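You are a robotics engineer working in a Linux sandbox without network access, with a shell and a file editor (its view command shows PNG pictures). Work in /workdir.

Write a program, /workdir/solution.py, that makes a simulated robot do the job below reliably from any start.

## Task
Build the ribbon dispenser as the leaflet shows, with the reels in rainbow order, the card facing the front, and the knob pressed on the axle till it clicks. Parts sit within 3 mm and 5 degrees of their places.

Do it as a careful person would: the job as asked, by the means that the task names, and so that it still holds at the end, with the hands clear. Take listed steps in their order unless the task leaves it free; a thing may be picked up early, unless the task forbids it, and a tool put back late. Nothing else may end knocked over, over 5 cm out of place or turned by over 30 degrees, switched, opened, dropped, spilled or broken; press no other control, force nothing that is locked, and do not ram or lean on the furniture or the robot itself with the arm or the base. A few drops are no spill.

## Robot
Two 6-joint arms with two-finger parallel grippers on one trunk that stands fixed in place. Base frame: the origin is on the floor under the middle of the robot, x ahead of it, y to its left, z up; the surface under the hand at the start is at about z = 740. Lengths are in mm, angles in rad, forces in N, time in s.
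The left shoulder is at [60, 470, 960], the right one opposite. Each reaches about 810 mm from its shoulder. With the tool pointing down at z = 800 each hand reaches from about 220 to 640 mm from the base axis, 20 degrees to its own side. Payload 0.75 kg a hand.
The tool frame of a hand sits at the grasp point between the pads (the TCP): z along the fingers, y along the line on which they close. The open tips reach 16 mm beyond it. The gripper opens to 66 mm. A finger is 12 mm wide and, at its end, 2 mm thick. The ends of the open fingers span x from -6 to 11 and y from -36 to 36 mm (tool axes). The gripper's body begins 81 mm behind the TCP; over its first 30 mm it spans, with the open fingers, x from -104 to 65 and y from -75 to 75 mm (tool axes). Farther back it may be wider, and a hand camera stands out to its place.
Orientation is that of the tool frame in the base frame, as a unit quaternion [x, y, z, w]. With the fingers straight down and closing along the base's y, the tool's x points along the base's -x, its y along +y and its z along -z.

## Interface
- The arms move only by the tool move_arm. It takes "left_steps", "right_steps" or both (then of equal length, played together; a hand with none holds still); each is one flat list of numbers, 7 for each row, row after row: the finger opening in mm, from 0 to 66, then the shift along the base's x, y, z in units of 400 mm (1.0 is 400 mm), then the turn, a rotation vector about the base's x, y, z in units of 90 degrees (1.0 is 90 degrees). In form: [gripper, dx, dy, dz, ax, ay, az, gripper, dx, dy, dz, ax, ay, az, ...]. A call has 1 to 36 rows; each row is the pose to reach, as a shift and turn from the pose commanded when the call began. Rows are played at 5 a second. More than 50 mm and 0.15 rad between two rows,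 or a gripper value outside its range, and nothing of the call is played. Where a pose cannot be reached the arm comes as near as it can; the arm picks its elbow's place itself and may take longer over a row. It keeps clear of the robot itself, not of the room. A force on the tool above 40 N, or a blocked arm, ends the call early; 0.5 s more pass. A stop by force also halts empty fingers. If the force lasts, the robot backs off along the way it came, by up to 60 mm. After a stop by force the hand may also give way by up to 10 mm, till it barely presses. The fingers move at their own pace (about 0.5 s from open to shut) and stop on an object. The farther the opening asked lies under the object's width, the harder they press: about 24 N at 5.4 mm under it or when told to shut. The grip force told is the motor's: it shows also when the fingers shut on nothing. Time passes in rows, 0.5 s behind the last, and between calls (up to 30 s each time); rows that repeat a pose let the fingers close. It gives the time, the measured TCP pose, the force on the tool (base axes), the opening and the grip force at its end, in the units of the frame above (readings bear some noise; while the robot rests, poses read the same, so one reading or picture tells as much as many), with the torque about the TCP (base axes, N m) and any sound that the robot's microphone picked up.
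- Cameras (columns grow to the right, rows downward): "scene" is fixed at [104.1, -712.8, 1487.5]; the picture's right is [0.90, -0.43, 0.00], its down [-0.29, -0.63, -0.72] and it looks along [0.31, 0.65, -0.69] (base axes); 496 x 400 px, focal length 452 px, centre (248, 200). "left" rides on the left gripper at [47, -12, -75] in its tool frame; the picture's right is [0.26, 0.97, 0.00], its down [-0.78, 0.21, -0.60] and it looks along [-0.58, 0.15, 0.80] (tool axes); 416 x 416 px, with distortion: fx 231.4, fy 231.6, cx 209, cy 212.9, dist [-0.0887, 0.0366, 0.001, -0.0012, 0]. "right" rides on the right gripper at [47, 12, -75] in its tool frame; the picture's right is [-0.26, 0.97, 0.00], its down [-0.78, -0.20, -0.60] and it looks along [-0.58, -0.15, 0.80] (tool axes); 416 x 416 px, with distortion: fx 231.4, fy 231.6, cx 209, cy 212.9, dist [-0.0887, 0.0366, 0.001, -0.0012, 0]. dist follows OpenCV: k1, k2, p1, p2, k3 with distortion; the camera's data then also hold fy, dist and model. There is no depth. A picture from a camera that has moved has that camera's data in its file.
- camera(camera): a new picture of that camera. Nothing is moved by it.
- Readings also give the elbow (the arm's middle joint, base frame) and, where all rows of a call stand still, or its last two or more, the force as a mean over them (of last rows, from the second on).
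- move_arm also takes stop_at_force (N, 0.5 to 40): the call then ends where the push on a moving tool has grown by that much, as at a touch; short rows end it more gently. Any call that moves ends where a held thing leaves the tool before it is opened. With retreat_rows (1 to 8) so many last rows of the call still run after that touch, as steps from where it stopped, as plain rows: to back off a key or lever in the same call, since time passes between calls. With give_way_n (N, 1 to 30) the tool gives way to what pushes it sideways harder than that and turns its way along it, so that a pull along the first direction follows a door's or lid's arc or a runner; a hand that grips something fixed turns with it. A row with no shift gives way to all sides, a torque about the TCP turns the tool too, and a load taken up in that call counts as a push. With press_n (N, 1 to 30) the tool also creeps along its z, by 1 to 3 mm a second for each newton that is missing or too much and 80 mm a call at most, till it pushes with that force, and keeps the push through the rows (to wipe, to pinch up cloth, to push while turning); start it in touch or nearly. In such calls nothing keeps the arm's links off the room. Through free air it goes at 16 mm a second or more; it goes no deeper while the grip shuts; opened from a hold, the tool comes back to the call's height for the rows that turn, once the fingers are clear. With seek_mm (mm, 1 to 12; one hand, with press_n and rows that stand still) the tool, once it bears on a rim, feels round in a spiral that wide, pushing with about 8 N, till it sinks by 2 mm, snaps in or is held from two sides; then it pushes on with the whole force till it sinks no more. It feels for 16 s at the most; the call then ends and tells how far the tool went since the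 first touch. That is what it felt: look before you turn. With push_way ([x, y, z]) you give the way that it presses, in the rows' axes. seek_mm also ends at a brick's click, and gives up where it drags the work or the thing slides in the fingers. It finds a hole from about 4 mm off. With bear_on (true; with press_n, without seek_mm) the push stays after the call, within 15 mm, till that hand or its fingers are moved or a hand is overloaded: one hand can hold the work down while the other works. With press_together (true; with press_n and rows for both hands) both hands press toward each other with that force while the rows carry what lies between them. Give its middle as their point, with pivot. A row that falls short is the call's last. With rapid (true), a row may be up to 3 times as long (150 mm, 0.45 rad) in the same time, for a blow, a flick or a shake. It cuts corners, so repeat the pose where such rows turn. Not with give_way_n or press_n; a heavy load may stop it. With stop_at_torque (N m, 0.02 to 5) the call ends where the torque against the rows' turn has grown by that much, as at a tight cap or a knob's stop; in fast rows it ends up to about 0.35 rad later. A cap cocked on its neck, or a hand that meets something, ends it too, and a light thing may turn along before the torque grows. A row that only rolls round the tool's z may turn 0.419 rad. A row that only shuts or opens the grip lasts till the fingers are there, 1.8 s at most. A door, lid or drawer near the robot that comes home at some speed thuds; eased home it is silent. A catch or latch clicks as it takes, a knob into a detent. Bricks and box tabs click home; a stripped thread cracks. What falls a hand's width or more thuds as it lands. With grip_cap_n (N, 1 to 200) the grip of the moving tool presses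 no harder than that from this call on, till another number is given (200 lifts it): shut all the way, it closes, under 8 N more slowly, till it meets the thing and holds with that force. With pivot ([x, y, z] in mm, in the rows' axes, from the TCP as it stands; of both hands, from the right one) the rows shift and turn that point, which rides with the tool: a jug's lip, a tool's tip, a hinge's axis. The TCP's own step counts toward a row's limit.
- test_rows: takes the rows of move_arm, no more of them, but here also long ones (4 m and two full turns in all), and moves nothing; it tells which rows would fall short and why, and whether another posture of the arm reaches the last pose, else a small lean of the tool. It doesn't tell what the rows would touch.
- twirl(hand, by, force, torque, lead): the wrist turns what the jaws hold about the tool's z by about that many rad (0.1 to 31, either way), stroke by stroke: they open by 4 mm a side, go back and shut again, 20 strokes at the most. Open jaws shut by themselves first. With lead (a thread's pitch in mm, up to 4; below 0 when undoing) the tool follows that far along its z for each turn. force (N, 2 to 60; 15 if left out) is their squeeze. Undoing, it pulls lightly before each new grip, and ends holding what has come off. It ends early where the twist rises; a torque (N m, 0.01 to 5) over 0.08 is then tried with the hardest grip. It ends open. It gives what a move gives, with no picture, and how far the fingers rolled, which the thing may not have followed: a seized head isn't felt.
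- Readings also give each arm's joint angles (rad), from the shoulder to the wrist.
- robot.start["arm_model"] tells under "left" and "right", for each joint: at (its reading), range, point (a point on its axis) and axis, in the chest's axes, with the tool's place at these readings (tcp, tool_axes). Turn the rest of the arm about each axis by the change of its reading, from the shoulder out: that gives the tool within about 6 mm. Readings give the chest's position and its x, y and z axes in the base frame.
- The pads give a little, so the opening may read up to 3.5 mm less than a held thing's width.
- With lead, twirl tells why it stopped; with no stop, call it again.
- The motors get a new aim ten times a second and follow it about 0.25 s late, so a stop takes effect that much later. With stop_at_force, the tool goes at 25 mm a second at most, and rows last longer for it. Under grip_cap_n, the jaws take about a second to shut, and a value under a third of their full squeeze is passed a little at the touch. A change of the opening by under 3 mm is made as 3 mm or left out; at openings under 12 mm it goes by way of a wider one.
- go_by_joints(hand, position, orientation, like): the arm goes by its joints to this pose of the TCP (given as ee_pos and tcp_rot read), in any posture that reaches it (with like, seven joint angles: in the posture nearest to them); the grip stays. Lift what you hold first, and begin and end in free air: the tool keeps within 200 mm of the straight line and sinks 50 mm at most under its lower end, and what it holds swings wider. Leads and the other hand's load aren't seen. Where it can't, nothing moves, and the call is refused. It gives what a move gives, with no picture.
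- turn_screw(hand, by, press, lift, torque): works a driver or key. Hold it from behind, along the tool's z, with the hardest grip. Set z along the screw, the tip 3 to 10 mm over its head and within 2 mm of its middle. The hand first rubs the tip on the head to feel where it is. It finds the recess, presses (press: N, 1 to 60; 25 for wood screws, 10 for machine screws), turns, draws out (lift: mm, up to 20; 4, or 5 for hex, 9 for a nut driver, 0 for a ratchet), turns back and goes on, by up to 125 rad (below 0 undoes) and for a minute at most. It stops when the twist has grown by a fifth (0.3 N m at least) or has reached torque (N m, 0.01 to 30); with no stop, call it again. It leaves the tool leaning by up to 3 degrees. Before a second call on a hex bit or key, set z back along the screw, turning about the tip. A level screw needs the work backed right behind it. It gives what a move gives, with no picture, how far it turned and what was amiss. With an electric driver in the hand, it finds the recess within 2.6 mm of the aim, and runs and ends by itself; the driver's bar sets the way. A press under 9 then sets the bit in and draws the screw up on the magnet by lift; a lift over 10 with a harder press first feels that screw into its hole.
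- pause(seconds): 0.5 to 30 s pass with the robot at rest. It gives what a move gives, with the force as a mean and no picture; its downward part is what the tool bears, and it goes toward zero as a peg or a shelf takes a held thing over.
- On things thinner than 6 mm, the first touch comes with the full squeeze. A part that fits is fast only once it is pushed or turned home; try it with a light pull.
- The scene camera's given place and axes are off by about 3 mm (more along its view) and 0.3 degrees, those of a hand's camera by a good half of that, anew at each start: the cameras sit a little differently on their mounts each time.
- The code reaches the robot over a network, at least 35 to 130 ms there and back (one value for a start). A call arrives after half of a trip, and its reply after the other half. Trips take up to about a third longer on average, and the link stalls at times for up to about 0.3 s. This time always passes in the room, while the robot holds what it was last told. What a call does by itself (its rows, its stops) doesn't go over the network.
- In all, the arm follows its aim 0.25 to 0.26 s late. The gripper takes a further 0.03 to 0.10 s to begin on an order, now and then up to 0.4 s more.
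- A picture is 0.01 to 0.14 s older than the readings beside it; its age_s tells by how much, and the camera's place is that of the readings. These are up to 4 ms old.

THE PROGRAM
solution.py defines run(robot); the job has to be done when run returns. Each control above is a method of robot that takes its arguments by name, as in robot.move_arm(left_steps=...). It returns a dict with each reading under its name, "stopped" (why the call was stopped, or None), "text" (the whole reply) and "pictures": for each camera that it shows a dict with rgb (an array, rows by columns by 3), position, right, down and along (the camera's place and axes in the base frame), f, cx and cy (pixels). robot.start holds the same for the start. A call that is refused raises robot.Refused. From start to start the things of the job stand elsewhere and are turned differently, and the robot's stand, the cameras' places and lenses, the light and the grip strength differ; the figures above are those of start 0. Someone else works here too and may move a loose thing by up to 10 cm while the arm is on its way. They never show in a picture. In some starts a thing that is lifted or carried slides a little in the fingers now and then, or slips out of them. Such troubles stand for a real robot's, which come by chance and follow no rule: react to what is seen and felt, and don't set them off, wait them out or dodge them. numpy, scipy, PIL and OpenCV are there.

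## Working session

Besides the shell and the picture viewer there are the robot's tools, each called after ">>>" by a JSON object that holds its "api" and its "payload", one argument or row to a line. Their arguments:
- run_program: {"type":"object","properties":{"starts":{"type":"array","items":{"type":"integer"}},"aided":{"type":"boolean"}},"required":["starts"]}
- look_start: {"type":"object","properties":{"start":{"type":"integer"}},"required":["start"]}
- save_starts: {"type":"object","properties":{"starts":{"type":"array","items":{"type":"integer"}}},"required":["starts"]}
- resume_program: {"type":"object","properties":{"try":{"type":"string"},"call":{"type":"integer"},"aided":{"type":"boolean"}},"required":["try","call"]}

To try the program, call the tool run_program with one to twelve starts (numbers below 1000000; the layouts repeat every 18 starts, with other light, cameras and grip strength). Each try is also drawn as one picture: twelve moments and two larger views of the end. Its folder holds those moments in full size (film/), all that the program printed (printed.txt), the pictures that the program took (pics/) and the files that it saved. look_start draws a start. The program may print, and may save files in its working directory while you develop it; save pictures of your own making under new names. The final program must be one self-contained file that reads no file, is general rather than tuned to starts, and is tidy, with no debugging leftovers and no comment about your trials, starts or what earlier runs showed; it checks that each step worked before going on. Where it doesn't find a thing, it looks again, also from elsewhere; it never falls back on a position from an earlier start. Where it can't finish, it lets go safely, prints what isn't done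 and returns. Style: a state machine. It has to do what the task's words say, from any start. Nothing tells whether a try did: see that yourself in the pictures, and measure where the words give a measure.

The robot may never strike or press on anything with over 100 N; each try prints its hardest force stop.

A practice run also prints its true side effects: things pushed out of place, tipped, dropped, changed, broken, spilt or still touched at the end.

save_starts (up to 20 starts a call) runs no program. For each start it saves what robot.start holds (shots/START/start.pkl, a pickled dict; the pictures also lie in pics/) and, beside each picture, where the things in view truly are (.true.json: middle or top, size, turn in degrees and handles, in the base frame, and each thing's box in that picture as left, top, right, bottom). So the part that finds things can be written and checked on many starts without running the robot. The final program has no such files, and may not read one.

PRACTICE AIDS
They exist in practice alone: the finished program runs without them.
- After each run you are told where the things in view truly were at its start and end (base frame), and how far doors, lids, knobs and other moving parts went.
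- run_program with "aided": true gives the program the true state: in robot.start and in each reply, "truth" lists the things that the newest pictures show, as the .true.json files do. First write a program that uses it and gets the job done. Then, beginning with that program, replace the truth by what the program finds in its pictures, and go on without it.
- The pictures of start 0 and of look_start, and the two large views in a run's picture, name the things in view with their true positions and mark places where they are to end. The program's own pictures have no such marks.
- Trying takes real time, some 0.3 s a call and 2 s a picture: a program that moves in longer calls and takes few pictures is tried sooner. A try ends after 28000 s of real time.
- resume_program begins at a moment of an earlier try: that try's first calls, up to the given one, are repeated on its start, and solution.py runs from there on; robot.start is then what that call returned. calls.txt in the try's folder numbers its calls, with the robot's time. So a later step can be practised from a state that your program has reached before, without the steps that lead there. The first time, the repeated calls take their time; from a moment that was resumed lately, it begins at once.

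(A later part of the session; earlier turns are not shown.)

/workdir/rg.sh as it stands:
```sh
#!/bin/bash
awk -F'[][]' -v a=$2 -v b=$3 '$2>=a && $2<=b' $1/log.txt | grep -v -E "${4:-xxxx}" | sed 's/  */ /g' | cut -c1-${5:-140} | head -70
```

```bash
cd /workdir; cat src/e_arm.py
```

```text
# ---------------------------------------------------------------- the arms

WIDE, FREE_AIR, NO_LOAD = 66.0, 880.0, np.zeros((0, 3))
DETOURS = [(-70, 70, 30), (-100, 0, 30), (0, 110, 30), (70, 90, 30), (-100, 160, 60), (-150, 60, 60), (0, 220, 60)]


def offset(A, B):
    """The turn and the shift from A to B, in the base's axes."""
    return np.r_[rotation_vector(B @ inv(A)), B[:3, 3] - A[:3, 3]]


def moved(T, d):
    return pose(turn(d[:3])[:3, :3] @ T[:3, :3], T[:3, 3] + d[3:])


def raised(T, height):
    return shift(z=height) @ T


def swayed(hand, point, way):
    """The hand's pose when it has swung a point aside about the wrist, which is the nimblest joint."""
    wrist = apply(hand @ inv(TCP_TO_TIPS), -Z * WRIST_TO_TCP)
    return about(wrist, np.cross(way, Z) / (wrist[2] - point[2])) @ hand


def steps_between(A, B, step, turning=0.12):
    d = offset(A, B)
    n = int(max(norm(d[3:]) / step, norm(d[:3]) / turning)) + 1
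    return [moved(A, d * k / n) for k in range(1, n + 1)]


class Rig:
    """The robot with its two arms."""

    def __init__(self, robot):
        self.robot, self.survey, self.reply, self.settled, self.clicks = robot, Survey(), robot.start, False, 0
        self.left, self.right = self.arms = Arm(self, 'left', 1), Arm(self, 'right', -1)

    def note(self, reply, settled=False):
        self.reply, self.settled = reply, settled
        self.clicks += any(sound in str(reply.get('heard')) for sound in ('snap', 'click'))
        for arm in self.arms:
            arm.note(reply)

    def settle(self):
        """Lets the soft joints come to rest, so that the readings hold for the next pictures."""
        if not self.settled:
            self.note(self.robot.pause(seconds=0.5), True)

    def play(self, paths, **options):
        """Plays equally long lists of commanded poses, one for each arm that moves.  False if it was cut short."""
        for first in range(0, len(next(iter(paths.values()))), 36):
            rows = {arm.name + '_steps': arm.rows(path[first:first + 36]) for arm, path in paths.items()}
            self.note(self.robot.move_arm(**rows, **options))
            whole = not self.reply['stopped']
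            for arm, path in paths.items():
                arm.command = path[first:first + 36][-1] if whole else arm.reading
                if whole and f'{arm.name} hand out of reach' in self.reply['text']:
                    arm.command = forward(arm.side, inverse(arm.side, arm.reading)[0] + arm.lead)
            if not whole:
                return False
        return True


class Arm:
    """An arm.  Goals are true poses of the finger tips; the reading and the command are the robot's own."""

    def __init__(self, rig, name, side):
        self.rig, self.name, self.side = rig, name, side
        self.note(rig.robot.start)
        self.command, self.lead, self.opening, self.load = self.reading, np.zeros(6), WIDE, NO_LOAD
        self.mount, self.mount_cov = CAMERA_MOUNT[side], spread(0.25, [1.5, 1.5, 4])

    def note(self, reply):
        self.reading = pose(Rotation.from_quat(reply[self.name + '_tcp_rot']).as_matrix(), reply[self.name + '_ee_pos'])
        self.width, self.force = reply[self.name + '_grip_width'], np.array(reply[self.name + '_wrist_force'])

    @property
    def hand(self):
        return self.rig.survey.hand(self, self.reading)

    @property
    def empty(self):
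        return self.width < 0.25

    @property
    def other(self):
        return self.rig.right if self is self.rig.left else self.rig.left

    @property
    def camera(self):
        return self.hand @ self.mount

    def rows(self, path):
        d = np.array([offset(self.command, T) for T in path])
        return np.c_[np.full(len(d), self.opening), d[:, 3:] / 400, d[:, :3] / (np.pi / 2)].ravel().tolist()

    def play(self, path, **options):
        return self.rig.play({self: path}, **options)

    def grip(self, opening, rows=3):
        self.opening, self.load = opening, NO_LOAD
        self.play([self.command] * rows)

    def pinch(self, width, name):
        """Shuts the fingers on a thing of that width.  The pads give a little."""
        self.grip(0, 4)
        if self.empty or not width - 3.6 < self.width < width:
            raise Trouble(f'the {name} was missed')

    def restate(self):
        """Gives the command as a pose, since rows count from a pose that the robot does not tell."""
        reply = self.rig.robot.go_by_joints(hand=self.name, position=self.command[:3, 3].tolist(),
                                            orientation=Rotation.from_matrix(self.command[:3, :3]).as_quat().tolist())
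        self.rig.note(reply)
        self.learn(1)

    def leg(self, start, end):
        """The commands from a pose to another by the joints.  Between the ends, hand and load keep high over the table."""
        def outline(T):
            return apply(T @ TCP_TO_TIPS, np.r_[self.load, [Y * WIDE / 2, -Y * WIDE / 2]])

        a, b = inverse(self.side, start)[0], inverse(self.side, end)[0]
        path, ends = [start], [outline(start), outline(end)]
        for share in np.linspace(0, 1, 121)[1:]:
            T = forward(self.side, a + (b - a) * share)
            points = outline(T)
            floor = min(FREE_AIR, *(P[:, 2].min() + 1.5 * norm((points - P)[:, :2], axis=1).max() for P in ends))
            T[2, 3] += max(floor - points[:, 2].min(), 0)
            d = offset(path[-1], T)
            if norm(d[3:]) > 28 or norm(d[:3]) > 0.09 or share == 1:
                path += steps_between(path[-1], T, 45, 0.14)
        return path[1:]

    def way_to(self, goal):
        """The commands that lead to a goal clear of the other arm, directly or round it; None if there are none."""
        start, end = self.command, self.rig.survey.reading(self, goal)
        for detour in [None] + [shift(x, y * self.side, z) @ T for x, y, z in DETOURS for T in (end, start)]:
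            if detour is None or margin(self.side, detour @ TCP_TO_TIPS) > 0:
                path = self.leg(start, end) if detour is None else self.leg(start, detour) + self.leg(detour, end)
                gaps = apart(self.side, np.array([start] + path) @ TCP_TO_TIPS, self.other.reading @ TCP_TO_TIPS)
                if gaps.min() > min(30, gaps[0] - 6, max(gaps[-1] - 6, 10)):
                    return path
        return None

    def travel(self, goal):
        """Goes through free air."""
        path = self.way_to(goal)
        if path is None:
            raise Trouble(f'the {self.name} arm does not get past the other')
        whole = self.play(path + path[-1:])
        self.learn(1)
        if not whole:
            raise Trouble(f'the {self.name} arm was stopped on its way')

    def aim(self, goal):
        """The command that brings the hand to the goal, given how far the joints have trailed of late.

        The shoulder has much friction, so where it has to turn back its lead is changed over at once.
        """
        now, end = (inverse(self.side, T)[0] for T in (self.reading, self.rig.survey.reading(self, goal)))
        if end[1] > now[1] + 0.004 and self.lead[1] < -0.02:
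            self.lead[1] = -0.01
        elif end[1] < now[1] - 0.008 and self.lead[1] > -0.026 and norm(offset(self.hand, goal)[3:]) > 6:
            self.lead[1] = -0.034
        return forward(self.side, np.clip(end + self.lead, JOINT_LOW, JOINT_HIGH))

    def learn(self, share):
        self.lead += share * (inverse(self.side, self.command)[0] - inverse(self.side, self.reading)[0] - self.lead)

    def glide(self, goal, step=12.0, **options):
        """Goes along a straight line.  After a short move much of the miss is chance, and counts for less."""
        length = norm(offset(self.hand, goal)[3:])
        path = steps_between(self.command, self.aim(goal), step, 0.07)
        whole = self.play(path + path[-1:], **options)
        self.learn(min(0.35 + length / 40, 1) if whole else 1)
        if not whole:
            raise Trouble(f'the {self.name} arm was stopped')

    def lower(self, goal, height, step=3.5, slant=np.zeros(3)):
        """Goes down to a height over the goal in short steps, since the joints are most exact while they keep moving.

        The way leans by the slant.  False if the hand is held up.
        """
        now, lead = self.hand[2, 3] - goal[2, 3], None
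        for level in np.linspace(now, height, max(int(np.ceil((now - height) / step)), 0) + 1)[1:]:
            level = min(level, now)
            self.glide(shift(*(Z * level + slant * (level - height))) @ goal)
            before, now = now, self.hand[2, 3] - goal[2, 3]
            if lead is None or now - level < 2 or before - now > 2.5:
                lead = self.lead.copy()
            elif now - level > 3.5 and before - now < 1.2:
                self.lead = lead
                return False
        return True

    def rock(self, goal, point, sways):
        """Aims at a goal, and from there swings a point aside by each of the sways."""
        aim = self.aim(goal)
        self.play([swayed(aim @ TCP_TO_TIPS, point, sway) @ inv(TCP_TO_TIPS) for sway in sways])

    def rise(self, *heights):
        start = self.hand
        for height in heights:
            self.glide(raised(start, height))

    def look(self):
        self.rig.settle()
        picture = Picture(self.rig.robot.camera(camera=self.name)['pictures'][self.name])
        self.rig.survey.new_picture(self)
        if self.opening == WIDE and self.mount_cov[5, 5] > 0.01:
            self.find_fingers(picture)
        picture.block(apply(inv(self.mount), cloud) for cloud in finger_bodies(self.width))
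        return picture

    def find_fingers(self, picture):
        """Refines the camera's place on the hand by the outlines of the open fingers."""
        edges, prior = Edges(*finger_edges(self.width)), inv(self.mount)
        starts = scattered(prior, self.mount_cov * 2, 4000)
        starts = starts[np.argsort(-picture.rate(edges, starts, 2))[:400:40]]
        fit = max((picture.fit(lambda T: edges, prior, self.mount_cov, start, (4, 3, 2, 2)) for start in starts),
                  key=lambda fit: fit.score)
        if fit.score > 0.72:
            self.mount, self.mount_cov = inv(fit.pose), fit.cov
```

```bash
cd /workdir; cat src/f_plan.py | head -130
```

```text
# ---------------------------------------------------------------- where hands can reach

Grip = namedtuple('Grip', 'hold width tilt')    # the tilt is None if the part can't be put in with this grip


def hold_at(position, heading, tilt, back=0.0):
    """The hand's pose in a thing's frame, with its tips so far back from a position.  Angles are in degrees."""
    return shift(*position) @ hand_turn(heading * DEG, tilt * DEG) @ shift(z=-back)


def leaning(side, angle=9.0, clear=2.3):
    """A divider's pose in its seat when it stands on one corner of its tab, so far clear of that end of the slot."""
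    return shift(y=-clear * side) @ about(TAB_CORNER * (1, side, 1), X * -angle * DEG * side)


@dataclass
class Kind:
    """How the parts of one kind are handled."""
    shape: Shape
    width: float                    # between the fingers
    lift: float                     # how high it is carried over its place
    holds: dict                     # poses of the hand on it by tilt, the preferred tilt first
    mishaps: tuple                  # poses, from its seat, in which it may come to rest if it does not go in
    gate: float = 13.0              # the height over its seat where it begins to go in
    play: tuple = (1.2, 2.5)        # how far its bottom may be off there, along the stand's x and y
    slack: float = 6.0              # how far the fingers open to let it go
    drops: bool = False             # the fingers don't fit beside its seat, so it is let go at the gate
    spins: bool = False             # it is round about its x
    flips: bool = False             # it looks the same after half a turn about its z
    rolls: bool = False             # it may be put down with another tilt than it was taken with
    stations: tuple = (0,)          # where it has to go along its x, from its seat
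    spares: tuple = ()              # other grips, for when it has fallen over

    @property
    def hold(self):
        return next(iter(self.holds.values()))[0]

    def like(self, T, other):
        """Of the poses that look the same as T, the one that is turned most like the other."""
        poses = [T, T @ turn(Z * np.pi)][:1 + self.flips]
        if self.spins:
            turns = [inv(P) @ other for P in poses]
            poses = [P @ turn(X * np.arctan2(R[2, 1] - R[1, 2], R[1, 1] + R[2, 2])) for P, R in zip(poses, turns)]
        return min(poses, key=lambda P: norm(difference(P, other)[:3]))

    def ease(self, side, T, hold, stations=(0,)):
        """The least margin of a hold on a part at T, lifted too, and at the stations along its x."""
        return np.min([margin(side, raised(T @ shift(x) @ hold, up)) for x in stations for up in (0, self.lift)], 0)

    def takes(self, side, T):
        """The grips with which a part can be taken from T, each with its cost."""
        ranked = [(rank, Grip(hold, self.width, tilt), self.ease(side, T, hold))
                  for rank, (tilt, holds) in enumerate(self.holds.items()) for hold in holds]
        return [(rank - min(ease, 20) / 4, grip) for rank, grip, ease in ranked if ease > -8]

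    def puts(self, tilts):
        """The holds with which a part can be put down that was taken with one of the tilts, each with its rank."""
        return [(rank, hold) for rank, (tilt, holds) in enumerate(self.holds.items()) for hold in holds
                if self.rolls or tilt in tilts]

    def best_put(self, side, seat, tilt):
        """The cost of putting a part in that was taken with a tilt, and the hold for it."""
        return min(((rank - min(self.ease(side, seat, hold, self.stations), 20) / 2, hold) for rank, hold in self.puts([tilt])),
                   key=lambda entry: entry[0])

    def grips(self):
        """All grips on a part that lies anyhow."""
        tilts = list(self.holds)[:1 if self.rolls else None]
        grips = [Grip(hold, self.width, tilt) for tilt in tilts for hold in self.holds[tilt]] + list(self.spares)
        return [grip._replace(hold=turn(X * angle * DEG) @ grip.hold)
                for grip in grips for angle in range(0, 360, 15 if self.spins else 360)]


def holds(position, headings, tilts, back=0.0):
    return {tilt: [hold_at(position, heading, tilt, back) for heading in headings] for tilt in tilts}


def spares(position, headings, tilts, back, width):
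    return tuple(Grip(hold_at(position, heading, tilt, back), width, None) for heading in headings for tilt in tilts)


REEL_RIMS = spares((0, 0, 0), (0, 180), range(60, 121, 15), -1, 51.5)
DIVIDER_RIMS = spares((0, 0, 2), (0, 180), range(-120, 121, 15), 3.5, 53.5)
DIVIDER_TABS = spares((0, 0, -13), (90, -90), (140, 180, 220), 0, 3)
REEL_KIND = Kind(REEL, 14.1, 75, holds((0, 0, 0), (90, -90), (10, 20, 0, 30, -10, 40, -20), 16), (shift(z=9),),
                 spins=True, flips=True, rolls=True, spares=REEL_RIMS)
END_REEL_KIND = Kind(REEL, 14.1, 75, holds((0, 0, 0), (90, -90), (0, 10, 20, -10, 30, -20), 16), (shift(z=9),),
                     20, (1.1, 2.5), drops=True, spins=True, flips=True, rolls=True, spares=REEL_RIMS)
DIVIDER_KIND = Kind(DIVIDER, 3, 85, holds((0, 0, 29), (90, -90), (10, 15, 5, 20, 0, 25, 30, -10, 35, 40, -20)),
                    (shift(z=8), leaning(1, 11, 1.5), leaning(-1, 11, 1.5)), 14, (1.2, 2.0), flips=True,
                    spares=DIVIDER_RIMS + DIVIDER_TABS)
AXLE_KIND = Kind(AXLE, 21.8, 30, holds((7, 0, -5), (180,), (25, 30, 20, 35, 40)), (shift(12),),
                 slack=14, spins=True, stations=(0, 255))
KNOB_KIND = Kind(KNOB, 22, 30, holds((-9.5, 0, -1), (0,), (40, 35, 30, 25, 20)), (shift(-7),),
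                 slack=14, spins=True, stations=(0, -40))
BAR_KIND = Kind(BAR, 12, 65, holds((0, 0, 1.5), (180, 0), (10, 20, 0, 30)),
                (shift(z=11), *(about(X * s * PIN_X, Y * s * 0.055) for s in (-1, 1))), 15, (0.9, 1.1), 5, flips=True)
CARD_KIND = Kind(CARD, 2, 70, holds((-4, 0, 15), (0,), (10, 20, 0, 30, 35)),
                 tuple(about(X * s * 27.5, Y * s * 0.13) for s in (-1, 1)), 11, (1.3, 0.8), 13)
BACKINGS = [Grip(hold_at((9.5, 0, -3), 180, tilt), AXLE_KIND.width, tilt) for tilt in (40, 35, 30, 25, 20)]


def clearance(A, a, B, b):
    """How far apart the outlines of two shapes lie on the table."""
    gaps = []
    for T, inner, outer in ((inv(A) @ B, b, a), (inv(B) @ A, a, b)):
        corners = T[..., :2, :3] @ inner.corners.T + T[..., :2, 3:]
        gaps.append(np.maximum(corners.min(-1) - outer.high[:2], outer.low[:2] - corners.max(-1)).max(-1))
    return np.maximum(*gaps)


class Floor:
    """The free part of the table between the mats, where the stand may go."""

    def __init__(self, left_mat, right_mat):
        self.mats = (left_mat, LEFT_MAT), (right_mat, RIGHT_MAT)
        self.front = min(apply(T, shape.corners)[:, 0].min() for T, shape in self.mats)
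        self.back = left_mat[0, 3] + 140

    def room(self, stands):
        xs = stands[..., 0, :3] @ STAND.corners.T + stands[..., 0, 3:]
        return np.min([xs.min(-1) - self.front, self.back - xs.max(-1)]
                      + [clearance(stands, STAND, T, shape) - 12 for T, shape in self.mats], 0)

    def sample(self, count):
        sides = [T[1, 3] for T, _ in self.mats]
        states = RANDOM.uniform([self.front + 55, sides[1] + 200, -np.pi], [self.front + 230, sides[0] - 200, np.pi], (count, 3))
        return states[self.room(flat_pose(*states.T, HEIGHTS['stand'])) > 0]
```

```bash
cd /workdir; cat src/g_scene.py
```

```text
# ---------------------------------------------------------------- what stands where

PLACES = {'stand': STAND, 'left mat': LEFT_MAT, 'right mat': RIGHT_MAT}
REGIONS = {'stand': ([310, -230, -np.pi], [630, 210, np.pi]),
           'left mat': ([370, 100, -112 * DEG], [640, 450, -68 * DEG]),
           'right mat': ([410, -510, -112 * DEG], [680, -160, -68 * DEG])}
GOOD, SURE, SEEK_RADIUS = 0.58, 0.64, 85.0
ALONG_PADS = np.array([0, 1, 0, 1, 0, 1])


class Part:
    """A part.  It lies at a pose in its holder, which is a place or an arm, or None if it has gone astray."""

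    def __init__(self, name, kind, arm, home, seat=None):
        self.name, self.kind, self.shape, self.arm, self.seat = name, kind, kind.shape, arm, seat
        self.holder, self.at, self.cov, self.grip = arm.name + ' mat', home, None, None


class Scene:
    """Keeps track of the places and the parts, from the pictures."""

    def __init__(self, rig):
        self.rig, self.survey, self.found = rig, rig.survey, set()
        left, right = rig.arms
        self.reels = [Part('reel', REEL_KIND, left, home) for home in REEL_HOMES]
        self.dividers = [Part(f'divider {k + 1}', DIVIDER_KIND, right, home, shift(PITCH * (k - 3), AXLE_Y, AXLE_Z))
                         for k, home in enumerate(DIVIDER_HOMES)]
        self.axle = Part('axle', AXLE_KIND, right, AXLE_HOME, shift(PLATE_OUT, AXLE_Y, AXLE_Z))
        self.knob = Part('knob', KNOB_KIND, left, KNOB_HOME, shift(-PLATE_OUT, AXLE_Y, AXLE_Z))
        self.bar = Part('guide bar', BAR_KIND, right, BAR_HOME, shift(0, PIN_Y, POST_TOP))
        self.card = Part('card', CARD_KIND, left, CARD_HOME, shift(0, SLOT_Y, DECK))
        self.parts = self.reels + self.dividers + [self.axle, self.knob, self.bar, self.card]

    def frame(self, holder):
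        return np.eye(4) if holder is None else holder.hand if isinstance(holder, Arm) else self.survey.place(holder)

    def pose(self, part):
        return self.frame(part.holder) @ part.at

    def grasp(self, part, arm, grip):
        """Notes that the fingers have closed on a part, which squares it between them."""
        off = difference(np.eye(4), part.kind.like(inv(arm.hand) @ self.pose(part), inv(grip.hold)) @ grip.hold)
        part.holder, part.arm, part.at, part.grip = arm, arm, motion(off * ALONG_PADS) @ inv(grip.hold), grip
        part.cov, arm.load = carried(spread(0.35, 0.5), part.at), apply(part.at, part.shape.corners)

    def leave(self, part, holder):
        """Notes that a part has been left in a place, or nobody knows where."""
        part.holder, part.at, part.arm.load = holder, inv(self.frame(holder)) @ self.pose(part), NO_LOAD

    def obstacles(self, camera, parts=(), place=None):
        """All but some parts and a place, in the frame of a camera."""
        things = [(TRUNK, np.eye(4))] + [(PLACES[name], self.survey.place(name)) for name in self.found if name != place]
        things += [(p.shape, self.pose(p)) for p in self.parts
                   if p not in parts and (p.holder in self.found or isinstance(p.holder, Arm))]
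        return [(shape, inv(camera) @ T) for shape, T in things]

    def room(self, points, radii=0.0):
        """The least gap between some balls and the table or the things on it."""
        gaps = [points[:, 2] - TABLE]
        for shape, T in self.obstacles(np.eye(4), [part for part in self.parts if isinstance(part.holder, Arm)]):
            if (norm(points - apply(T, shape.middle), axis=1) - radii).min() < shape.radius + 20:
                gaps.append(shape.distance(apply(inv(T), points)))
        return (np.min(gaps, 0) - radii).min()

    def group(self, name):
        """A place with the parts that help to find it."""
        parts = [p for p in self.parts if p.holder == name != 'stand']
        return parts, [(PLACES[name], np.eye(4))] + [(p.shape, p.at) for p in parts]

    def locate(self, arm, picture, name):
        """Finds a place near where it is expected.  True if it is there."""
        parts, members = self.group(name)
        others = self.obstacles(arm.camera, parts, name)
        prior, cov = self.survey.expect(arm, name)
        fit = match(picture, members, others, prior, cov, 40)
        if fit.score > GOOD:
            self.survey.absorb(arm, name, prior, cov, fit)
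        return fit.score > GOOD

    def search(self, arm, picture, name):
        """Finds a place anywhere in its region.  True if it is in the picture."""
        parts, members = self.group(name)
        camera = arm.camera
        low, high = REGIONS[name]
        places = flat_pose(*RANDOM.uniform(low, high, (90000 if name == 'stand' else 40000, 3)).T, HEIGHTS[name])
        loaded = [(part.shape, part.at) for part in self.parts if part.holder == name and part not in parts]
        others = self.obstacles(arm.camera, [part for part in self.parts if part.holder == name], name)
        before, fits = (self.survey.x.copy(), self.survey.P.copy()), []
        for start in picture.scan(thinned(top_edges(members + loaded), 140), inv(camera) @ places, 6):
            self.survey.put(name, camera @ start, 25, 10)
            prior, cov = self.survey.expect(arm, name)
            fit = picture.fit(lambda T: picture.visible(members, T, others + [(shape, T @ at) for shape, at in loaded]),
                              prior, cov, start, (7, 5, 3, 2, 2))
            fits.append((fit.score * (fit.count > 100), start, prior, cov, fit))
        score, start, prior, cov, fit = max(fits, key=lambda entry: entry[0])
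        self.survey.x, self.survey.P = before
        if score > SURE:
            self.survey.put(name, camera @ start, 25, 10)
            self.survey.absorb(arm, name, prior, cov, fit)
            self.found.add(name)
        return score > SURE

    def hunt(self, part, shots, spot):
        """Finds a part that lies anyhow round a spot, in pictures with their cameras' poses.  True if it is there."""
        members = [(part.shape, np.eye(4))]
        twins = cKDTree([apply(self.pose(p), p.shape.middle) for p in self.parts if p.shape is part.shape and p is not part]
                        or [np.zeros(3)])
        grid = np.mgrid[-SEEK_RADIUS:SEEK_RADIUS:4, -SEEK_RADIUS:SEEK_RADIUS:4].reshape(2, -1).T
        places = flat_pose(*(grid + spot[:2]).T, np.zeros(len(grid)), TABLE + MAT_TOP)
        views = [(camera, picture, self.obstacles(camera, [part])) for camera, picture in shots]
        finds = []
        for k, (camera, picture, _) in enumerate(views):
            leads = []
            for rest in resting(part.shape, 120 if part.kind.spins and part.kind.flips else 480):
                edges = thinned(picture.visible(members, inv(camera) @ shift(*spot[:2], TABLE + MAT_TOP) @ rest), 40)
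                poses = places @ rest
                poses = inv(camera) @ poses[twins.query(poses[:, :3] @ np.r_[part.shape.middle, 1])[0] > 20]
                if len(edges.points) > 20:
                    marks = picture.rate(edges, poses, 3)
                    leads.append((marks.max(), poses[marks.argmax()], edges))
            for _, T, edges in sorted(leads, key=lambda lead: -lead[0])[:12]:
                T, cov, fits = camera @ picture.scan(edges, T[None], 1)[0], spread(10, 8), []
                for at, image, others in views[k:] + views[:k]:
                    fits.append(match(image, members, others, inv(at) @ T, cov, 20))
                    if fits[0].score < GOOD:
                        break
                    if fits[-1].score > GOOD:
                        T, cov = at @ fits[-1].pose, fits[-1].cov + spread(0.5, 1)
                if twins.query(apply(T, part.shape.middle))[0] > 14 and apply(T, part.shape.points)[:, 2].min() > TABLE - 6:
                    finds.append((np.mean(sorted([0, 0] + [fit.score for fit in fits])[-2:]), T))
        score, T = max(finds, key=lambda find: find[0], default=(0, None))
        if score > SURE:
            part.at = T
        return score > SURE

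    def compare(self, arm, picture, part, rests):
        """How well a part shows at each of some poses in the stand, as a list of one; empty if it is hidden."""
        members, others = [(CROWN if part.shape is DIVIDER else part.shape, np.eye(4))], self.obstacles(arm.camera, [part])
        fits = [picture.fit(lambda T: picture.visible(members, T, others), inv(arm.camera) @ self.frame('stand') @ rest,
                            spread([0.8, 1.3, 0.8], 0.9), None, (3, 2)) for rest in rests]
        return [[fit.score for fit in fits]] if fits[0].count > 12 else []

    def inspect(self, arm, picture, part, cov):
        """Finds a part near where it is expected, and notes its pose.  True if it is there."""
        camera = arm.camera
        fit = match(picture, [(part.shape, np.eye(4))], self.obstacles(arm.camera, [part]), inv(camera) @ self.pose(part), cov, 12)
        if fit.score > GOOD:
            part.at, part.cov = inv(self.frame(part.holder)) @ camera @ fit.pose, fit.cov
        return fit.score > GOOD

    def inspect_held(self, arm, picture, part, turns=0.6, shifts=0.6):
        """Finds a part in the fingers, where it may have slid along the pads by so many degrees and mm."""
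        across = 0.05 if arm is part.holder else 0.6
        cov = part.cov + carried(spread([across, turns, across], [shifts, across, shifts]), part.at)
        before = part.at
        found = self.inspect(arm, picture, part, cov)
        if found and arm is not part.holder:
            part.at = motion(difference(np.eye(4), part.at @ inv(before)) * ALONG_PADS) @ before
            part.cov = carried(spread(0.3, 0.3), part.at)
        return found

    def ribbon_colour(self, arm, picture, reel):
        """The mean colour of what shows of a reel's ribbon, as a list of one; empty if too little shows."""
        around = np.vstack([ring(circle(0, 0, 24.2, 48), 0, x) for x in (-3, 0, 3)])
        T = inv(arm.camera) @ self.pose(reel)
        points = apply(T, around)
        outward = (around * (0, 1, 1)) @ T[:3, :3].T / 24.2
        shown = picture.clear(points) & (dot(outward, points) < -0.5 * norm(points, axis=1))
        for shape, at in self.obstacles(arm.camera, [reel]):
            shown &= ~shape.hides(inv(at)[:3, 3], apply(inv(at), points), -2.0)
        return [np.median(picture.sample(picture.project(points[shown])[None])[0], 0)] if shown.sum() > 12 else []


def match(picture, members, others, prior, cov, least):
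    """Fits a group to a picture, starting from several poses if need be.  Too few edges give no score."""
    def edges_at(T):
        return picture.visible(members, T, others)

    def scored(start):
        fit = picture.fit(edges_at, prior, cov, start)
        return fit._replace(score=fit.score * (fit.count >= least))

    best = scored(prior)
    edges = edges_at(prior)
    if best.score < 0.8 and len(edges.points) >= least:
        starts = picture.scan(thinned(edges, 120), scattered(prior, cov * 1.5, 4000), 3)
        best = max([best] + [scored(start) for start in starts], key=lambda fit: fit.score)
    return best
```

```bash
cd /workdir; ./rg.sh runs/037_start36 1085 1160 'xxxx' 170 | tail -62; ls runs/037_start36/film | head -20
```

```text
[1092] fit KNOB score 0.82 n 47 moved [0.1 0.1 0.6] r[0. 2.5 0.1] sd [0.6 0.6 0.6] r[0.7 2. 0.6] 0.01s
[1094] fit STAND score 0.86 n 273 moved [ 0.9 -1. 0.1] r[ 0. -0. 0.] sd [0.4 0.5 0.3] r[0.1 0.1 0.3] 0.05s
[1094] fit STAND score 0.84 n 367 moved [-0.4 0.8 0.4] r[0.1 0. 0.1] sd [0.2 0.4 0.3] r[0.1 0.1 0.2] 0.06s
[1094] fit KNOB score 0.96 n 53 moved [-0.6 -0. -0.7] r[-0. -1.2 0. ] sd [0.4 0.1 0.2] r[0.3 0.5 0.3] 0.03s
[1094] fit KNOB score 0.84 n 46 moved [ 0.4 0.4 -0. ] r[-0. 0.1 0.1] sd [0.4 0.5 0.4] r[0.7 0.7 0.6] 0.02s
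[1095] travel right [ 260. -400. 990.] margin 86 err [-0.3 0.1 -4.9] r[-0.4 0.5 -0.1]
[1097] travel right [437. -98.7 837.1] margin 61 err [-2.6 -4.8 -6. ] r[-0.7 0.8 0. ]
[1099] fit STAND score 0.85 n 473 moved [-0.3 -0. -0. ] r[ 0. -0. -0.5] sd [0.2 0.2 0.3] r[0.1 0.1 0.1] 0.10s
[1099] fit AXLE score 0.80 n 85 moved [2.6 0.4 0.8] r[-0. -0.6 0.4] sd [0.5 0.2 0.6] r[1.5 0.8 0.8] 0.27s
[1100] glide right by [ 0.8 2.3 -11.6] err [3.1 1.8 4.3] r[ 0.3 -0.3 0.1] lead [-0.7 2.9 1.7] F [2.6 2. 3.6] w 65.6
[1102] fit STAND score 0.84 n 464 moved [ 0. 0.1 -0.1] r[ 0. -0. -0.] sd [0.2 0.2 0.3] r[0.1 0.1 0.1] 0.08s
[1102] fit AXLE score 0.76 n 85 moved [ 0.5 -0. 0.4] r[-0. -0.4 0.1] sd [0.4 0.2 0.5] r[1.5 0.8 0.8] 0.14s
[1103] glide right by [ -3. -2.2 -19.5] err [1.4 2. 1.9] r[ 0.2 -0.3 -0. ] lead [-0.7 1.5 1.2] F [2.9 0.6 3.6] w 41.6
[1104] glide right by [-1.4 -2. -4.7] err [-1. 0.8 -1.5] r[-0.1 0.2 0.2] lead [0.5 1. 2.9] F [2.5 1.7 4. ] w 41.6
[1105] glide right by [ 1. -0.8 -3.2] err [-1.5 0.9 -0.6] r[-0.1 0.2 0.2] lead [1.4 0.4 2.8] F [1.9 1.7 3.2] w 41.6
[1106] glide right by [ 1.5 -0.9 -4. ] err [-1.4 0.5 0. ] r[-0.1 0.3 0.3] lead [1.9 0.3 2.4] F [0.5 1.8 3.5] w 41.6
[1107] glide right by [ 1.4 -0.5 -4.7] err [-0.1 -0.3 0.2] r[ 0. -0.4 0.1] lead [1.4 1. 2.2] F [1.5 1.3 2.7] w 41.6
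[1108] glide right by [ 0.1 0.3 -4.9] err [ 0.1 -0.7 -0.9] r[ 0. -0.2 -0.2] lead [1.3 1.6 3.3] F [ 0.2 -0.9 3.1] w 41.6
[1109] glide right by [-0.1 0.7 -3.7] err [-0. -0.6 -1.8] r[-0.1 -0.2 -0.2] lead [1.4 1.8 4.6] F [-0.7 -0.8 3.1] w 41.6
[1110] grip right 0 -> 20.6 32.8 hand moved [-0.4 0.4 -0.3] r[-0.1 0.1 -0.1]
[1113] fit STAND score 0.89 n 278 moved [ 0.3 -0.4 0.1] r[ 0. -0. 0.4] sd [0.4 0.5 0.3] r[0.1 0.1 0.3] 0.11s
[1113] fit STAND score 0.70 n 224 moved [ 0.2 -0.2 0.1] r[ 0. -0. 0.1] sd [0.3 0.3 0.3] r[0.1 0.1 0.2] 0.32s
[1113] fit KNOB score 0.94 n 54 moved [-0.4 -0. 0.3] r[-0. -0.9 0. ] sd [0.4 0.1 0.2] r[0.3 0.4 0.3] 0.01s
[1113] fit KNOB score 0.00 n 0 moved [ 0. -0. -0.] r[-0. -0. 0.] sd [0.7 0.6 0.6] r[0.7 0.7 0.7] 0.00s
[1114] glide left by [ 0.2 -8.5 -5.7] err [-2. 1.5 -0.1] r[ 0.2 0.9 -0.3] lead [ 3.1 -5.1 7.4] F [-11.3 4.6 3.4] w 20.9
[1115] glide left by [ 1.6 -2.6 -5.6] err [ 1.3 -0.9 -0.3] r[ 0.3 -0.2 0. ] lead [ 1.2 -3.6 7.7] F [ 2.2 -0.3 1.9] w 20.9
[1116] glide left by [-1.7 -0.1 -5.4] err [ 1.8 -1.3 2.9] r[-0.2 -0.3 -0. ] lead [ 0.2 -2.9 4.6] F [-0.1 0.6 2.8] w 20.9
[1117] glide left by [-2.1 0.2 -8.6] err [ 1.4 -1.5 0.5] r[ 0. -0.4 -0.1] lead [-0.2 -2.1 5.6] F [0.4 1.6 3.2] w 20.9
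[1118] glide left by [-1.8 0.4 -6.2] err [ 0.7 -0. -0.7] r[ 0.1 -0.2 -0. ] lead [-0.3 -2.7 6.5] F [-6.1 2.3 2.5] w 20.9
[1121] fit STAND score 0.85 n 145 moved [0.2 0.2 0. ] r[ 0. -0. -0.] sd [0.3 0.4 0.3] r[0.1 0.1 0.2] 0.05s
[1121] fit STAND score 0.68 n 217 moved [-0.3 -0.1 0.4] r[0. 0. 0.1] sd [0.3 0.3 0.3] r[0.1 0.1 0.2] 0.16s
[1121] fit KNOB score 0.96 n 54 moved [-0.2 -0. 0.2] r[-0. -0.5 0. ] sd [0.4 0.1 0.2] r[0.3 0.4 0.3] 0.02s
[1121] fit KNOB score 0.00 n 0 moved [ 0. -0. -0.] r[-0. 0. 0.] sd [0.7 0.6 0.6] r[0.7 0.7 0.7] 0.00s
[1122] glide left by [-1.9 -4. 0.8] err [-1.7 -0.5 -2. ] r[-0.1 0.3 -0.3] lead [ 1.6 -2.2 8.2] F [-1.4 0.7 2.2] w 20.9
[1122] TIP [-21. -1.5 -2. ]
[1123] glide left by [ 0.8 -2.4 2. ] err [-1.9 0.9 -1.8] r[-0. 0.5 -0.3] lead [ 2.5 -3.3 8.9] F [-2.6 1.3 1.8] w 20.9
[1123] TIP [-19.3 -2. -1.8]
[1124] glide left by [ 1.6 -1.9 1.8] err [-1.3 0.3 -2.3] r[ 0. 0.3 -0. ] lead [ 2.7 -3.1 10.2] F [0.7 0.7 1. ] w 20.9
[1124] TIP [-17.8 -1.3 -2.3]
[1125] glide left by [ 1. -1.2 2.3] err [-1.8 0.2 -2.6] r[0.1 0.5 0.1] lead [ 3.6 -3.1 11.5] F [-2.9 1.5 1.8] w 20.9
[1125] TIP [-16.6 -1.7 -2.6]
[1126] glide left by [ 1.6 -0.7 2.6] err [-1.2 0.5 -2.7] r[ 0. 0.3 -0. ] lead [ 3.7 -3.4 12.7] F [ 5.1 -1.7 0.8] w 20.9
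[1126] TIP [-16.6 -1.2 -2.7]
[1127] glide left by [ 1. -1. 2.7] err [-1.1 1. -2.8] r[ 0. 0.3 -0. ] lead [ 4.1 -4.1 14. ] F [ 1.5 -1.3 0.2] w 20.9
[1127] TIP [-16.5 -1.3 -2.8]
[1128] glide left by [ 1. -1.4 2.8] err [-1.1 1.3 -2.8] r[ 0. 0.3 -0. ] lead [ 4.5 -4.9 15.2] F [ 2.6 -0.2 -1.3] w 20.9
[1128] TIP [-16.4 -1.4 -2.8]
[1129] glide left by [ 0.9 -1.8 2.8] err [-2. -0.4 -3.7] r[ 0.3 0. -0.2] lead [ 5.8 -3.6 17.3] F [ 9. -3. -2.6] w 20.9
[1129] TIP [-14. -1.7 -3.7]
[1130] glide left by [ 1. -2.4 3.7] err [-1.2 1.9 -3.6] r[0.4 0.4 0.3] lead [ 5.8 -5.7 18.8] F [ 2.3 0.9 -1.7] w 20.9
[1130] TIP [-13.5 -1.7 -3.6] right [117.7 21.2 34.7]
[1131] glide left by [-0.1 -5.7 3.6] err [ 1.3 5.6 -3.4] r[0.5 0.1 0.5] lead [ 3.9 -10.2 20.3] F [ 8. 1.4 -2. ] w 20.9
[1131] TIP [-13.8 -0.5 -3.4] right [117.8 21.2 34.7]
[1132] glide left by [-2.6 -9.4 3.4] err [ 2.9 9.2 -3.4] r[0.5 0.3 0.8] lead [ 1.6 -16.7 22.1] F [-4.8 8.6 -1.5] w 20.9
[1132] TIP [-13.7 -0.1 -3.4] right [118. 21.4 34.7]
[1132] ===== press knob t=1299 real 726
[1133] TIP 8 [-13.5 0.2 -3.1] right [118.1 21.5 34.5] [-7.2 -6.3 -1.6] [ 9.4 -4.4 7.8] [' r[ 0.1 -0.1 -0.1]', ' r[-0.1 -0.1 -0. ]'] [array([0.5, 0. , 0. ]), array([-1.7, 
[1134] TIP 11 [-13.3 0.4 -3.1] right [118.3 21.6 34.6] [-7.8 -6. -1.7] [10.3 -4.3 7.6] [' r[-0. -0.2 -0.1]', ' r[-0.2 0. -0.2]'] [array([ 2.1, -0.2, -0.2]), array([-2.3, 
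[1135] TIP 14 [-13.7 1.4 -3.1] right [118.2 21.5 34.4] [-10.2 -1.7 -2.5] [12.6 -5.1 8. ] [' r[ 0.1 -0.4 0.2]', ' r[ 0.2 0.5 -0. ]'] [array([ 4.5, -0.5, -0.4]), array([-3.
[1136] TIP 17 [-13.6 1.7 -3. ] right [118.2 21.6 34.4] [-10.9 -6.9 -2.4] [15.3 -5.7 10.8] [' r[ 0.1 -0.1 0.5]', ' r[ 0.2 0.4 -0. ]'] [array([ 7.3, -1.5, -0.6]), array([-5
[1137] TIP 20 [-13.6 2. -2.9] right [118.1 21.8 34.2] [-12.7 -8.9 -1.5] [20.7 -8.1 12.2] [' r[ 0.2 -0.1 0.6]', ' r[-0.1 0.2 -0. ]'] [array([10.9, -2.7, -0.9]), array([-7.
[1138] TIP 23 [-13.7 3.1 -1.9] right [118. 22. 34.1] [-15. -12.9 -1.2] [21.4 -9.1 11.6] [' r[ 0.5 -0.5 0.3]', ' r[-0.2 0.1 0.1]'] [array([14.9, -4.1, -1.3]), array([-8.4,
00_0s.png
01_57s.png
02_110s.png
03_170s.png
04_268s.png
05_413s.png
06_571s.png
07_740s.png
08_912s.png
09_1128s.png
10_1386s.png
11_1670s.png
```

```bash
cd /workdir; sed -n 60,198p src/b_shapes.py | grep -n -E "AXLE|KNOB|PLATE|PITCH|REEL" | cut -c1-200
```

```text
47:AXLE_Y, AXLE_Z, DECK, PLATE_IN, PLATE_OUT, PLATE_TOP = 21.0, 38.7, 13.7, 95.3, 105.3, 69.7
48:PITCH, PIN_X, PIN_Y, POST_TOP, SLOT_Y = 25.0, 100.0, -25.0, 27.5, -47.0
49:PLATE_WIDTH, STAND_FEET, MAT_TOP = 60.0, 1.5, 7.0
55:    plate = mirrored([(30, DECK), (30, 49.5), (25, 61.6), (12, PLATE_TOP)], AXLE_Y)
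56:    hole = circle(AXLE_Y, AXLE_Z, 4.5, 12)
58:        solids += [prism(plate, 0, s * PLATE_IN, s * PLATE_OUT),
59:                   block(0, AXLE_Y + s * 20.7, PLATE_IN, 2.15, DECK, 20.5),
62:        markings += [marking(ring(hole, 0, s * PLATE_IN), -s * X), marking(ring(hole, 0, s * PLATE_OUT), s * X)]
63:        for x in np.arange(-3, 4) * PITCH + s * 3.3:
65:            solids.append(prism(rib, 1, AXLE_Y - 18.55, AXLE_Y + 18.55))
81:AXLE_LENGTH, TAB_CORNER = 224.0, np.array([0, 17.8, -25])
82:STAND, REEL, DIVIDER, CROWN = stand_shape(), reel_shape(), divider_shape(), divider_shape(above=20)
83:AXLE = Shape([lathe([(-AXLE_LENGTH, 1.4), (2.4 - AXLE_LENGTH, 3.8), (0, 3.8)]), lathe([(0, 10.9), (15.6, 10.9), (18, 8.2)])])
84:KNOB = Shape([lathe([(-20, 8.4), (-17.5, 11), (0, 11)])], [marking(ring(circle(0, 0, 4.4, 12), 0, 0), X)])
89:REEL_HOMES = [shift(x, y, 32) for y in (-47.5, 47.5) for x in (-90, -30, 30, 90)]
91:KNOB_HOME, CARD_HOME = shift(75, -132.8, 18.1), shift(-60.6, -133.5, MAT_TOP)
92:AXLE_HOME, BAR_HOME = shift(103, -90.6, 23.2), shift(0, -165, 15.9)
95:                 + [block(*home[:2, 3], 10.8, 22, MAT_TOP, 14) for home in REEL_HOMES], step=3)
```

```bash
cd /workdir; ./rg.sh runs/037_start36 1148 1175 'fit STAND|fit LEFT|fit RIGHT' 130 | tail -22; echo ......; ./rg.sh runs/037_start36 1275 1300 'fit |TIP' 130 | tail -24
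```

```text
[1148] TIP 33 [ 2.4 0.6 -4.2] right [112.3 22.9 32.5] [-23.8 -7.6 -0.5] [31.2 -6.8 5. ] [' r[-0.2 0.2 0.4]', ' r[-0.4 0.1 -0.3]'] 
[1149] TIP 34 [ 1.5 0.7 -4.3] right [110.2 22.5 32.8] [-25.8 -14.2 0.9] [24.4 -1.9 5.8] ['. ] r[0.1 0.2 0.4]', '.8] r[0.2 0.1 0.1]
[1150] TIP eased [ 2.7 1.9 -2.2] right [110.9 22.6 32.4] [ -6.2 -13.8 -0.1] [-3. 2.5 6.2]
[1150] TROUBLE the knob did not click
[1150] ===== recover knob t=1321 real 750
[1151] grip left 26.8 -> 26.8 0.0 hand moved [0.7 1.1 0.3] r[-0.1 0.1 -0. ]
[1152] glide left by [ 0. 0. 10.] err [ -1.5 0.6 -10. ] r[0.3 0.4 0.1] lead [ 2.5 -13.6 30. ] F [ 3.9 2.8 -4.7] w 26.8
[1153] glide left by [ 1.5 -0.6 55.9] err [-7.2 -7.3 -3.3] r[-0.4 0.8 -0.7] lead [ 6.4 -5.2 29.6] F [ 7. -3. -5.] w 26.8
[1154] glide left by [ 0. 0. 50.] err [ 0.5 -1.1 -2.8] r[-0. 0. 0.3] lead [ 3.4 -3. 32.5] F [-1. 0.3 -6.3] w 65.8
[1155] travel left [260. 400. 990.] margin 86 err [ 2.4 -1. -2.4] r[ 0.2 0.9 -0.5]
[1157] grip right 26.5 -> 26.5 0.1 hand moved [-0.2 -0.1 -0.2] r[-0. -0.1 0.2]
[1158] glide right by [ 0. 0. 10.] err [-1.2 -2.3 -6.5] r[-0.7 0.2 0.3] lead [ 4.1 4.4 23.2] F [ 7.1 6.2 -5.6] w 26.5
[1159] glide right by [ 1.2 2.3 54.6] err [-3.1 -4.7 -5.9] r[-1. 0.6 -0.3] lead [ 5.1 6.5 26.4] F [ 0.7 -0.3 -5.7] w 26.5
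[1160] glide right by [ 0. 0. 50.] err [-1.9 3.2 -0.9] r[0.5 0.2 0.4] lead [ 4.7 2.3 27.7] F [-1.1 -1.2 -6.2] w 65.5
[1161] travel right [ 260. -400. 990.] margin 86 err [ 1.3 2.1 -5.7] r[-0.2 0.8 0.4]
[1163] travel left [385.6 83.8 977.8] margin 100 err [ 1.3 4.4 -7.2] r[0.9 1. 0.4]
[1166] travel left [260. 400. 990.] margin 86 err [ 0.8 -1.7 -4.9] r[ 0.3 0.8 -0.6]
[1168] travel left [344.9 333.7 949.7] margin 71 err [-0.5 1.4 0.8] r[0.1 0.5 0.3]
[1171] travel left [260. 400. 990.] margin 86 err [-2.3 1.2 -7.6] r[ 0.7 1.3 -0.4]
[1173] travel right [ 328.2 -364.9 953.4] margin 53 err [-0.4 -0.6 0.7] r[-0.2 0. -0.2]
......
[1275] glide right by [ 2.2 1.7 -3.3] err [-0.8 -2. -1.5] r[-0.3 0.4 -0.4] lead [4.1 3.6 6.2] F [-4. -2.9 3.9] w 41.5
[1276] glide right by [ 0.8 2. -2.8] err [-0.7 -1.6 -2.2] r[-0.3 0.1 0.1] lead [4.3 4.1 7.6] F [-4.8 -2.7 4.6] w 41.5
[1277] glide right by [ 0.7 1.6 -2.1] err [-1. -0.4 -0.6] r[-0. 0.3 0.1] lead [4.9 3.6 6.9] F [-4.2 -3.9 3.2] w 41.5
[1278] grip right 0 -> 20.6 32.5 hand moved [0.9 0.2 0.2] r[-0. -0.2 -0. ]
[1282] glide left by [ 2.5 -4.1 -5.8] err [-1. 2.8 -0.9] r[0.5 0.7 0.3] lead [ 5.4 -3.3 8.1] F [-12. 6. 2.4] w 20.8
[1283] glide left by [ 0.6 -3.9 -4.9] err [2.2 2.6 0.8] r[0.2 0.1 0.3] lead [ 2.9 -4.7 6.9] F [-8.7 3.7 2.3] w 20.8
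[1284] glide left by [-2.6 -3.7 -6.6] err [1.9 0.1 0.7] r[ 0.1 -0.1 0.3] lead [ 2.2 -3.6 6.6] F [-2.1 3.4 3.8] w 20.8
[1285] glide left by [-2.3 -1.2 -6.5] err [ 0.7 -0.7 0.2] r[-0.2 -0.1 -0.2] lead [ 2.4 -2.9 6.6] F [-2.5 1.8 3.6] w 20.8
[1286] glide left by [-1. -0.4 -6. ] err [ 1.8 -0.8 2.2] r[-0.4 -0.3 -0.2] lead [ 1.1 -2.6 4.5] F [ 2.7 -0.5 3.5] w 20.8
[1290] glide left by [-2.8 -3. -1.7] err [-0.4 -0.4 0.3] r[ 0.1 -0.1 -0.3] lead [ 2.3 -2.6 5.3] F [-2.9 1.7 3.2] w 20.6
[1291] glide left by [-0.6 -2.5 -0.3] err [ 0.8 0.5 -0.3] r[ 0.1 -0.2 -0. ] lead [ 1.4 -3.3 5.8] F [ 1.1 -0.5 3. ] w 20.8
[1292] glide left by [-3. -7.1 0.3] err [ 0.6 3.4 -0.6] r[ 0.2 -0.1 0.1] lead [ 1.3 -6.4 6.2] F [-0.7 3.9 3.2] w 20.8
[1293] glide left by [-1.9 -7.2 0.6] err [ 3.5 6.6 -1.5] r[0.5 0.1 0.6] lead [ -1.9 -11.3 7.4] F [-13.4 13.3 4.1] w 20.8
[1294] glide left by [ -4.8 -10.3 1.5] err [ 5.3 10.2 -2. ] r[0.6 0. 1. ] lead [ -5.5 -18.3 8.7] F [-4.6 13.5 5.3] w 20.8
[1294] ===== press knob t=1534 real 857
```

```bash
cd /workdir; ./rg.sh runs/037_start41 958 980 'fit STAND' 125 | tail -34; echo ......; grep -E "TIP|TROUBLE|=====" runs/037_start38/log.txt | awk -F'[][]' '$2>=985 && $2<=1102' | sed 's/  */ /g' | cut -c1-110 | tail -32
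```

```text
[958] travel left [369. 3.5 971.8] margin 68 err [-3.3 1.3 -8.7] r[ 0.7 0.3 -0.3]
[960] fit AXLE score 0.72 n 33 moved [-3. 0.1 1.5] r[-0. -0.8 -0.3] sd [2.2 0.6 4.5] r[0.7 1.3 0.5] 0.21s
[962] fit AXLE score 0.83 n 130 moved [ 1.8 -0. -2.1] r[0. 0.8 0. ] sd [0.5 0.1 0.3] r[0.3 0.2 0.1] 0.14s
[962] fit AXLE score 0.71 n 33 moved [-0.5 0.3 -0.3] r[-0. -0.5 -0.7] sd [0.7 0.6 0.6] r[0.7 0.3 0.3] 0.11s
[963] glide right by [ 1.9 0.3 -10.5] err [2. 2.3 2.8] r[-0.2 -0.6 0.3] lead [ 2.2 -0.2 3.8] F [2.8 0.4 3.2] w 20.5
[964] glide right by [ -2. -2.3 -13.3] err [0.9 1. 0.4] r[ 0.2 -0. 0.5] lead [ 2.1 -0.2 4.5] F [ 0.5 -0.3 3.8] w 20.5
[965] glide right by [ -0.9 -1. -10.9] err [0.2 0.2 1.1] r[ 0.1 -0.1 -0. ] lead [ 2.3 -0.1 3.5] F [1.5 0.7 3.3] w 20.5
[966] glide right by [ -0.2 -0.2 -11.6] err [-0.3 0. 0.6] r[-0. -0. -0.1] lead [ 2.9 -0. 3.3] F [2. 0. 3.] w 20.5
[967] glide right by [ 0.3 -0. -11.1] err [-0.2 -0.1 -0.2] r[-0. -0.1 -0. ] lead [3. 0.1 3.6] F [0.1 0.7 3.4] w 20.5
[968] glide right by [-2.8 10.7 0.2] err [ 0.6 -2.7 -2.7] r[-0. -0. -0.2] lead [2.4 2.9 6.3] F [ 3.5 -0.7 2.5] w 20.5
[971] fit AXLE score 0.88 n 130 moved [0.5 0. 0. ] r[-0. 0.6 -0. ] sd [0.5 0.1 0.3] r[0.3 0.2 0.1] 0.02s
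[971] fit AXLE score 0.90 n 116 moved [-0.2 -0.1 -0.3] r[-0. -0.4 -0.1] sd [0.7 0.5 0.5] r[0.7 0.3 0.3] 0.02s
[972] glide right by [-2.1 13.5 3.2] err [-2.7 -0.3 -4.2] r[-0. 0.6 0.1] lead [5. 2.3 9.6] F [0.7 0.1 0.4] w 20.5
[972] TIP [ 8.6 -2.9 -3.6]
[973] glide right by [2.1 2.3 4.2] err [ 0.8 -0.5 -2.4] r[ 0. 0.2 -0.3] lead [ 3.4 2.7 10.8] F [6. 0.2 0.3] w 20.5
[973] TIP [ 7.7 2. -2.1]
[974] glide right by [-1.2 1.9 2.4] err [-0.4 -0.1 -3.2] r[-0. 0.4 -0.1] lead [ 4.2 2.5 12.7] F [ 6.9 0.7 -1. ] w 20.5
[974] TIP [ 5.5 0.2 -2.8]
[975] glide right by [0.2 1.1 3.2] err [-0.8 -0.3 -3.6] r[-0.1 0.4 -0.1] lead [ 4.6 2.8 14.5] F [ 8.5 1.1 -1.5] w 20.5
[975] TIP [ 4.6 -0.3 -3.5]
[976] glide right by [0.6 0.8 3.6] err [-1.3 -0.8 -4.8] r[-0.2 0.3 0. ] lead [ 5.4 3.4 17.3] F [ 9.7 1.6 -1.3] w 20.5
[976] TIP [ 4.4 -1.5 -5.1]
[977] glide right by [1.2 1.3 4.8] err [-1.5 -1.5 -5.1] r[-0.2 0.3 0. ] lead [ 6.1 4.4 19.8] F [ 7. 0.3 -3.3] w 20.5
[977] TIP [ 4.5 -1.9 -5.4]
[978] glide right by [1.4 2. 5.1] err [-2.7 0.1 -4.9] r[-0.2 0.4 0.2] lead [ 7.8 3.5 22. ] F [-0.8 -0.1 -3.1] w 20.5
[978] TIP [ 2.1 -3.3 -5.1]
[979] glide right by [2.5 0.4 4.9] err [-3. 0.2 -4. ] r[-0.1 0.8 0.1] lead [ 9.2 3.4 23.7] F [ 6.3 1.1 -3.2] w 20.5
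[979] TIP [ 1.5 -3.3 -3.4]
[979] TROUBLE the axle does not come to its hole
[979] ===== recover axle t=1250 real 642
[980] travel left [260. 400. 990.] margin 86 err [ 1. -2.1 -3.4] r[0.5 0.6 0. ]
......
[999] TIP [10. 0.5 -2.5]
[1000] TIP [ 7.6 -0.4 -0.4]
[1001] TIP [ 5.4 -0.9 1.1]
[1002] TIP [ 3.9 -0.6 0.7]
[1008] TIP 7 [-7. -0.7 2.7] stand [ 427.2 -112.4 741.7] r[ 0. 0. -67.4]
[1014] TIP 25.045288801827922 [-23.8 -0.6 1.9] stand [ 427.3 -112.4 741.7] r[ 0. 0. -67.4]
[1020] TIP 41.828046379103796 [-40.6 -0.7 2.1] stand [ 427.3 -112.3 741.7] r[ 0. 0. -67.3]
[1026] TIP 58.55770975317745 [-58.7 -1. 1.9] stand [ 427.2 -112.4 741.7] r[ 0. 0. -67.5]
[1032] TIP 76.72979382172917 [-77.4 0.4 1.8] stand [ 427.1 -112.3 741.7] r[ 0. 0. -67.5]
[1038] TIP 95.44657700329341 [-96. -0.1 0.5] stand [ 427.1 -112.4 741.7] r[ 0. 0. -67.4]
[1044] TIP 114.0214901531676 [-114.2 0.9 0. ] stand [ 427.2 -112.5 741.7] r[ 0. 0. -67.4]
[1050] TIP 132.23596598972404 [-131.7 1.1 0.1] stand [ 427.1 -112.6 741.7] r[ 0. 0. -67.5]
[1056] TIP 149.66165507247305 [-150. 0.7 1.3] stand [ 427.1 -112.3 741.7] r[ 0. 0. -67.4]
[1062] TIP 167.97349204047055 [-168.1 0.2 -0.6] stand [ 427.1 -112.2 741.7] r[ 0. 0. -67.4]
[1068] TIP 186.10852157324297 [-186.2 -1.2 -0.3] stand [ 427.2 -112.4 741.7] r[ 0. 0. -67.5]
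[1074] TIP 204.21926595968458 [-204. -0.1 -0.6] stand [ 427.2 -112.3 741.7] r[ 0. 0. -67.5]
[1080] TIP 222.02556606967556 [-215.6 2.3 -4.1] stand [ 427.1 -112.3 741.7] r[ 0. 0. -67.4]
[1090] TIP 226.0 [-212.5 2.3 7.8] stand [ 426.2 -108.3 741.7] r[ 0. 0. -66.9]
[1100] TIP 226.0 [-216.4 3.9 -15.1] stand [ 426. -105.3 741.7] r[ 0. 0. -66.4]
[1100] TROUBLE the axle is astray
[1100] ===== recover axle t=1316 real 722
```

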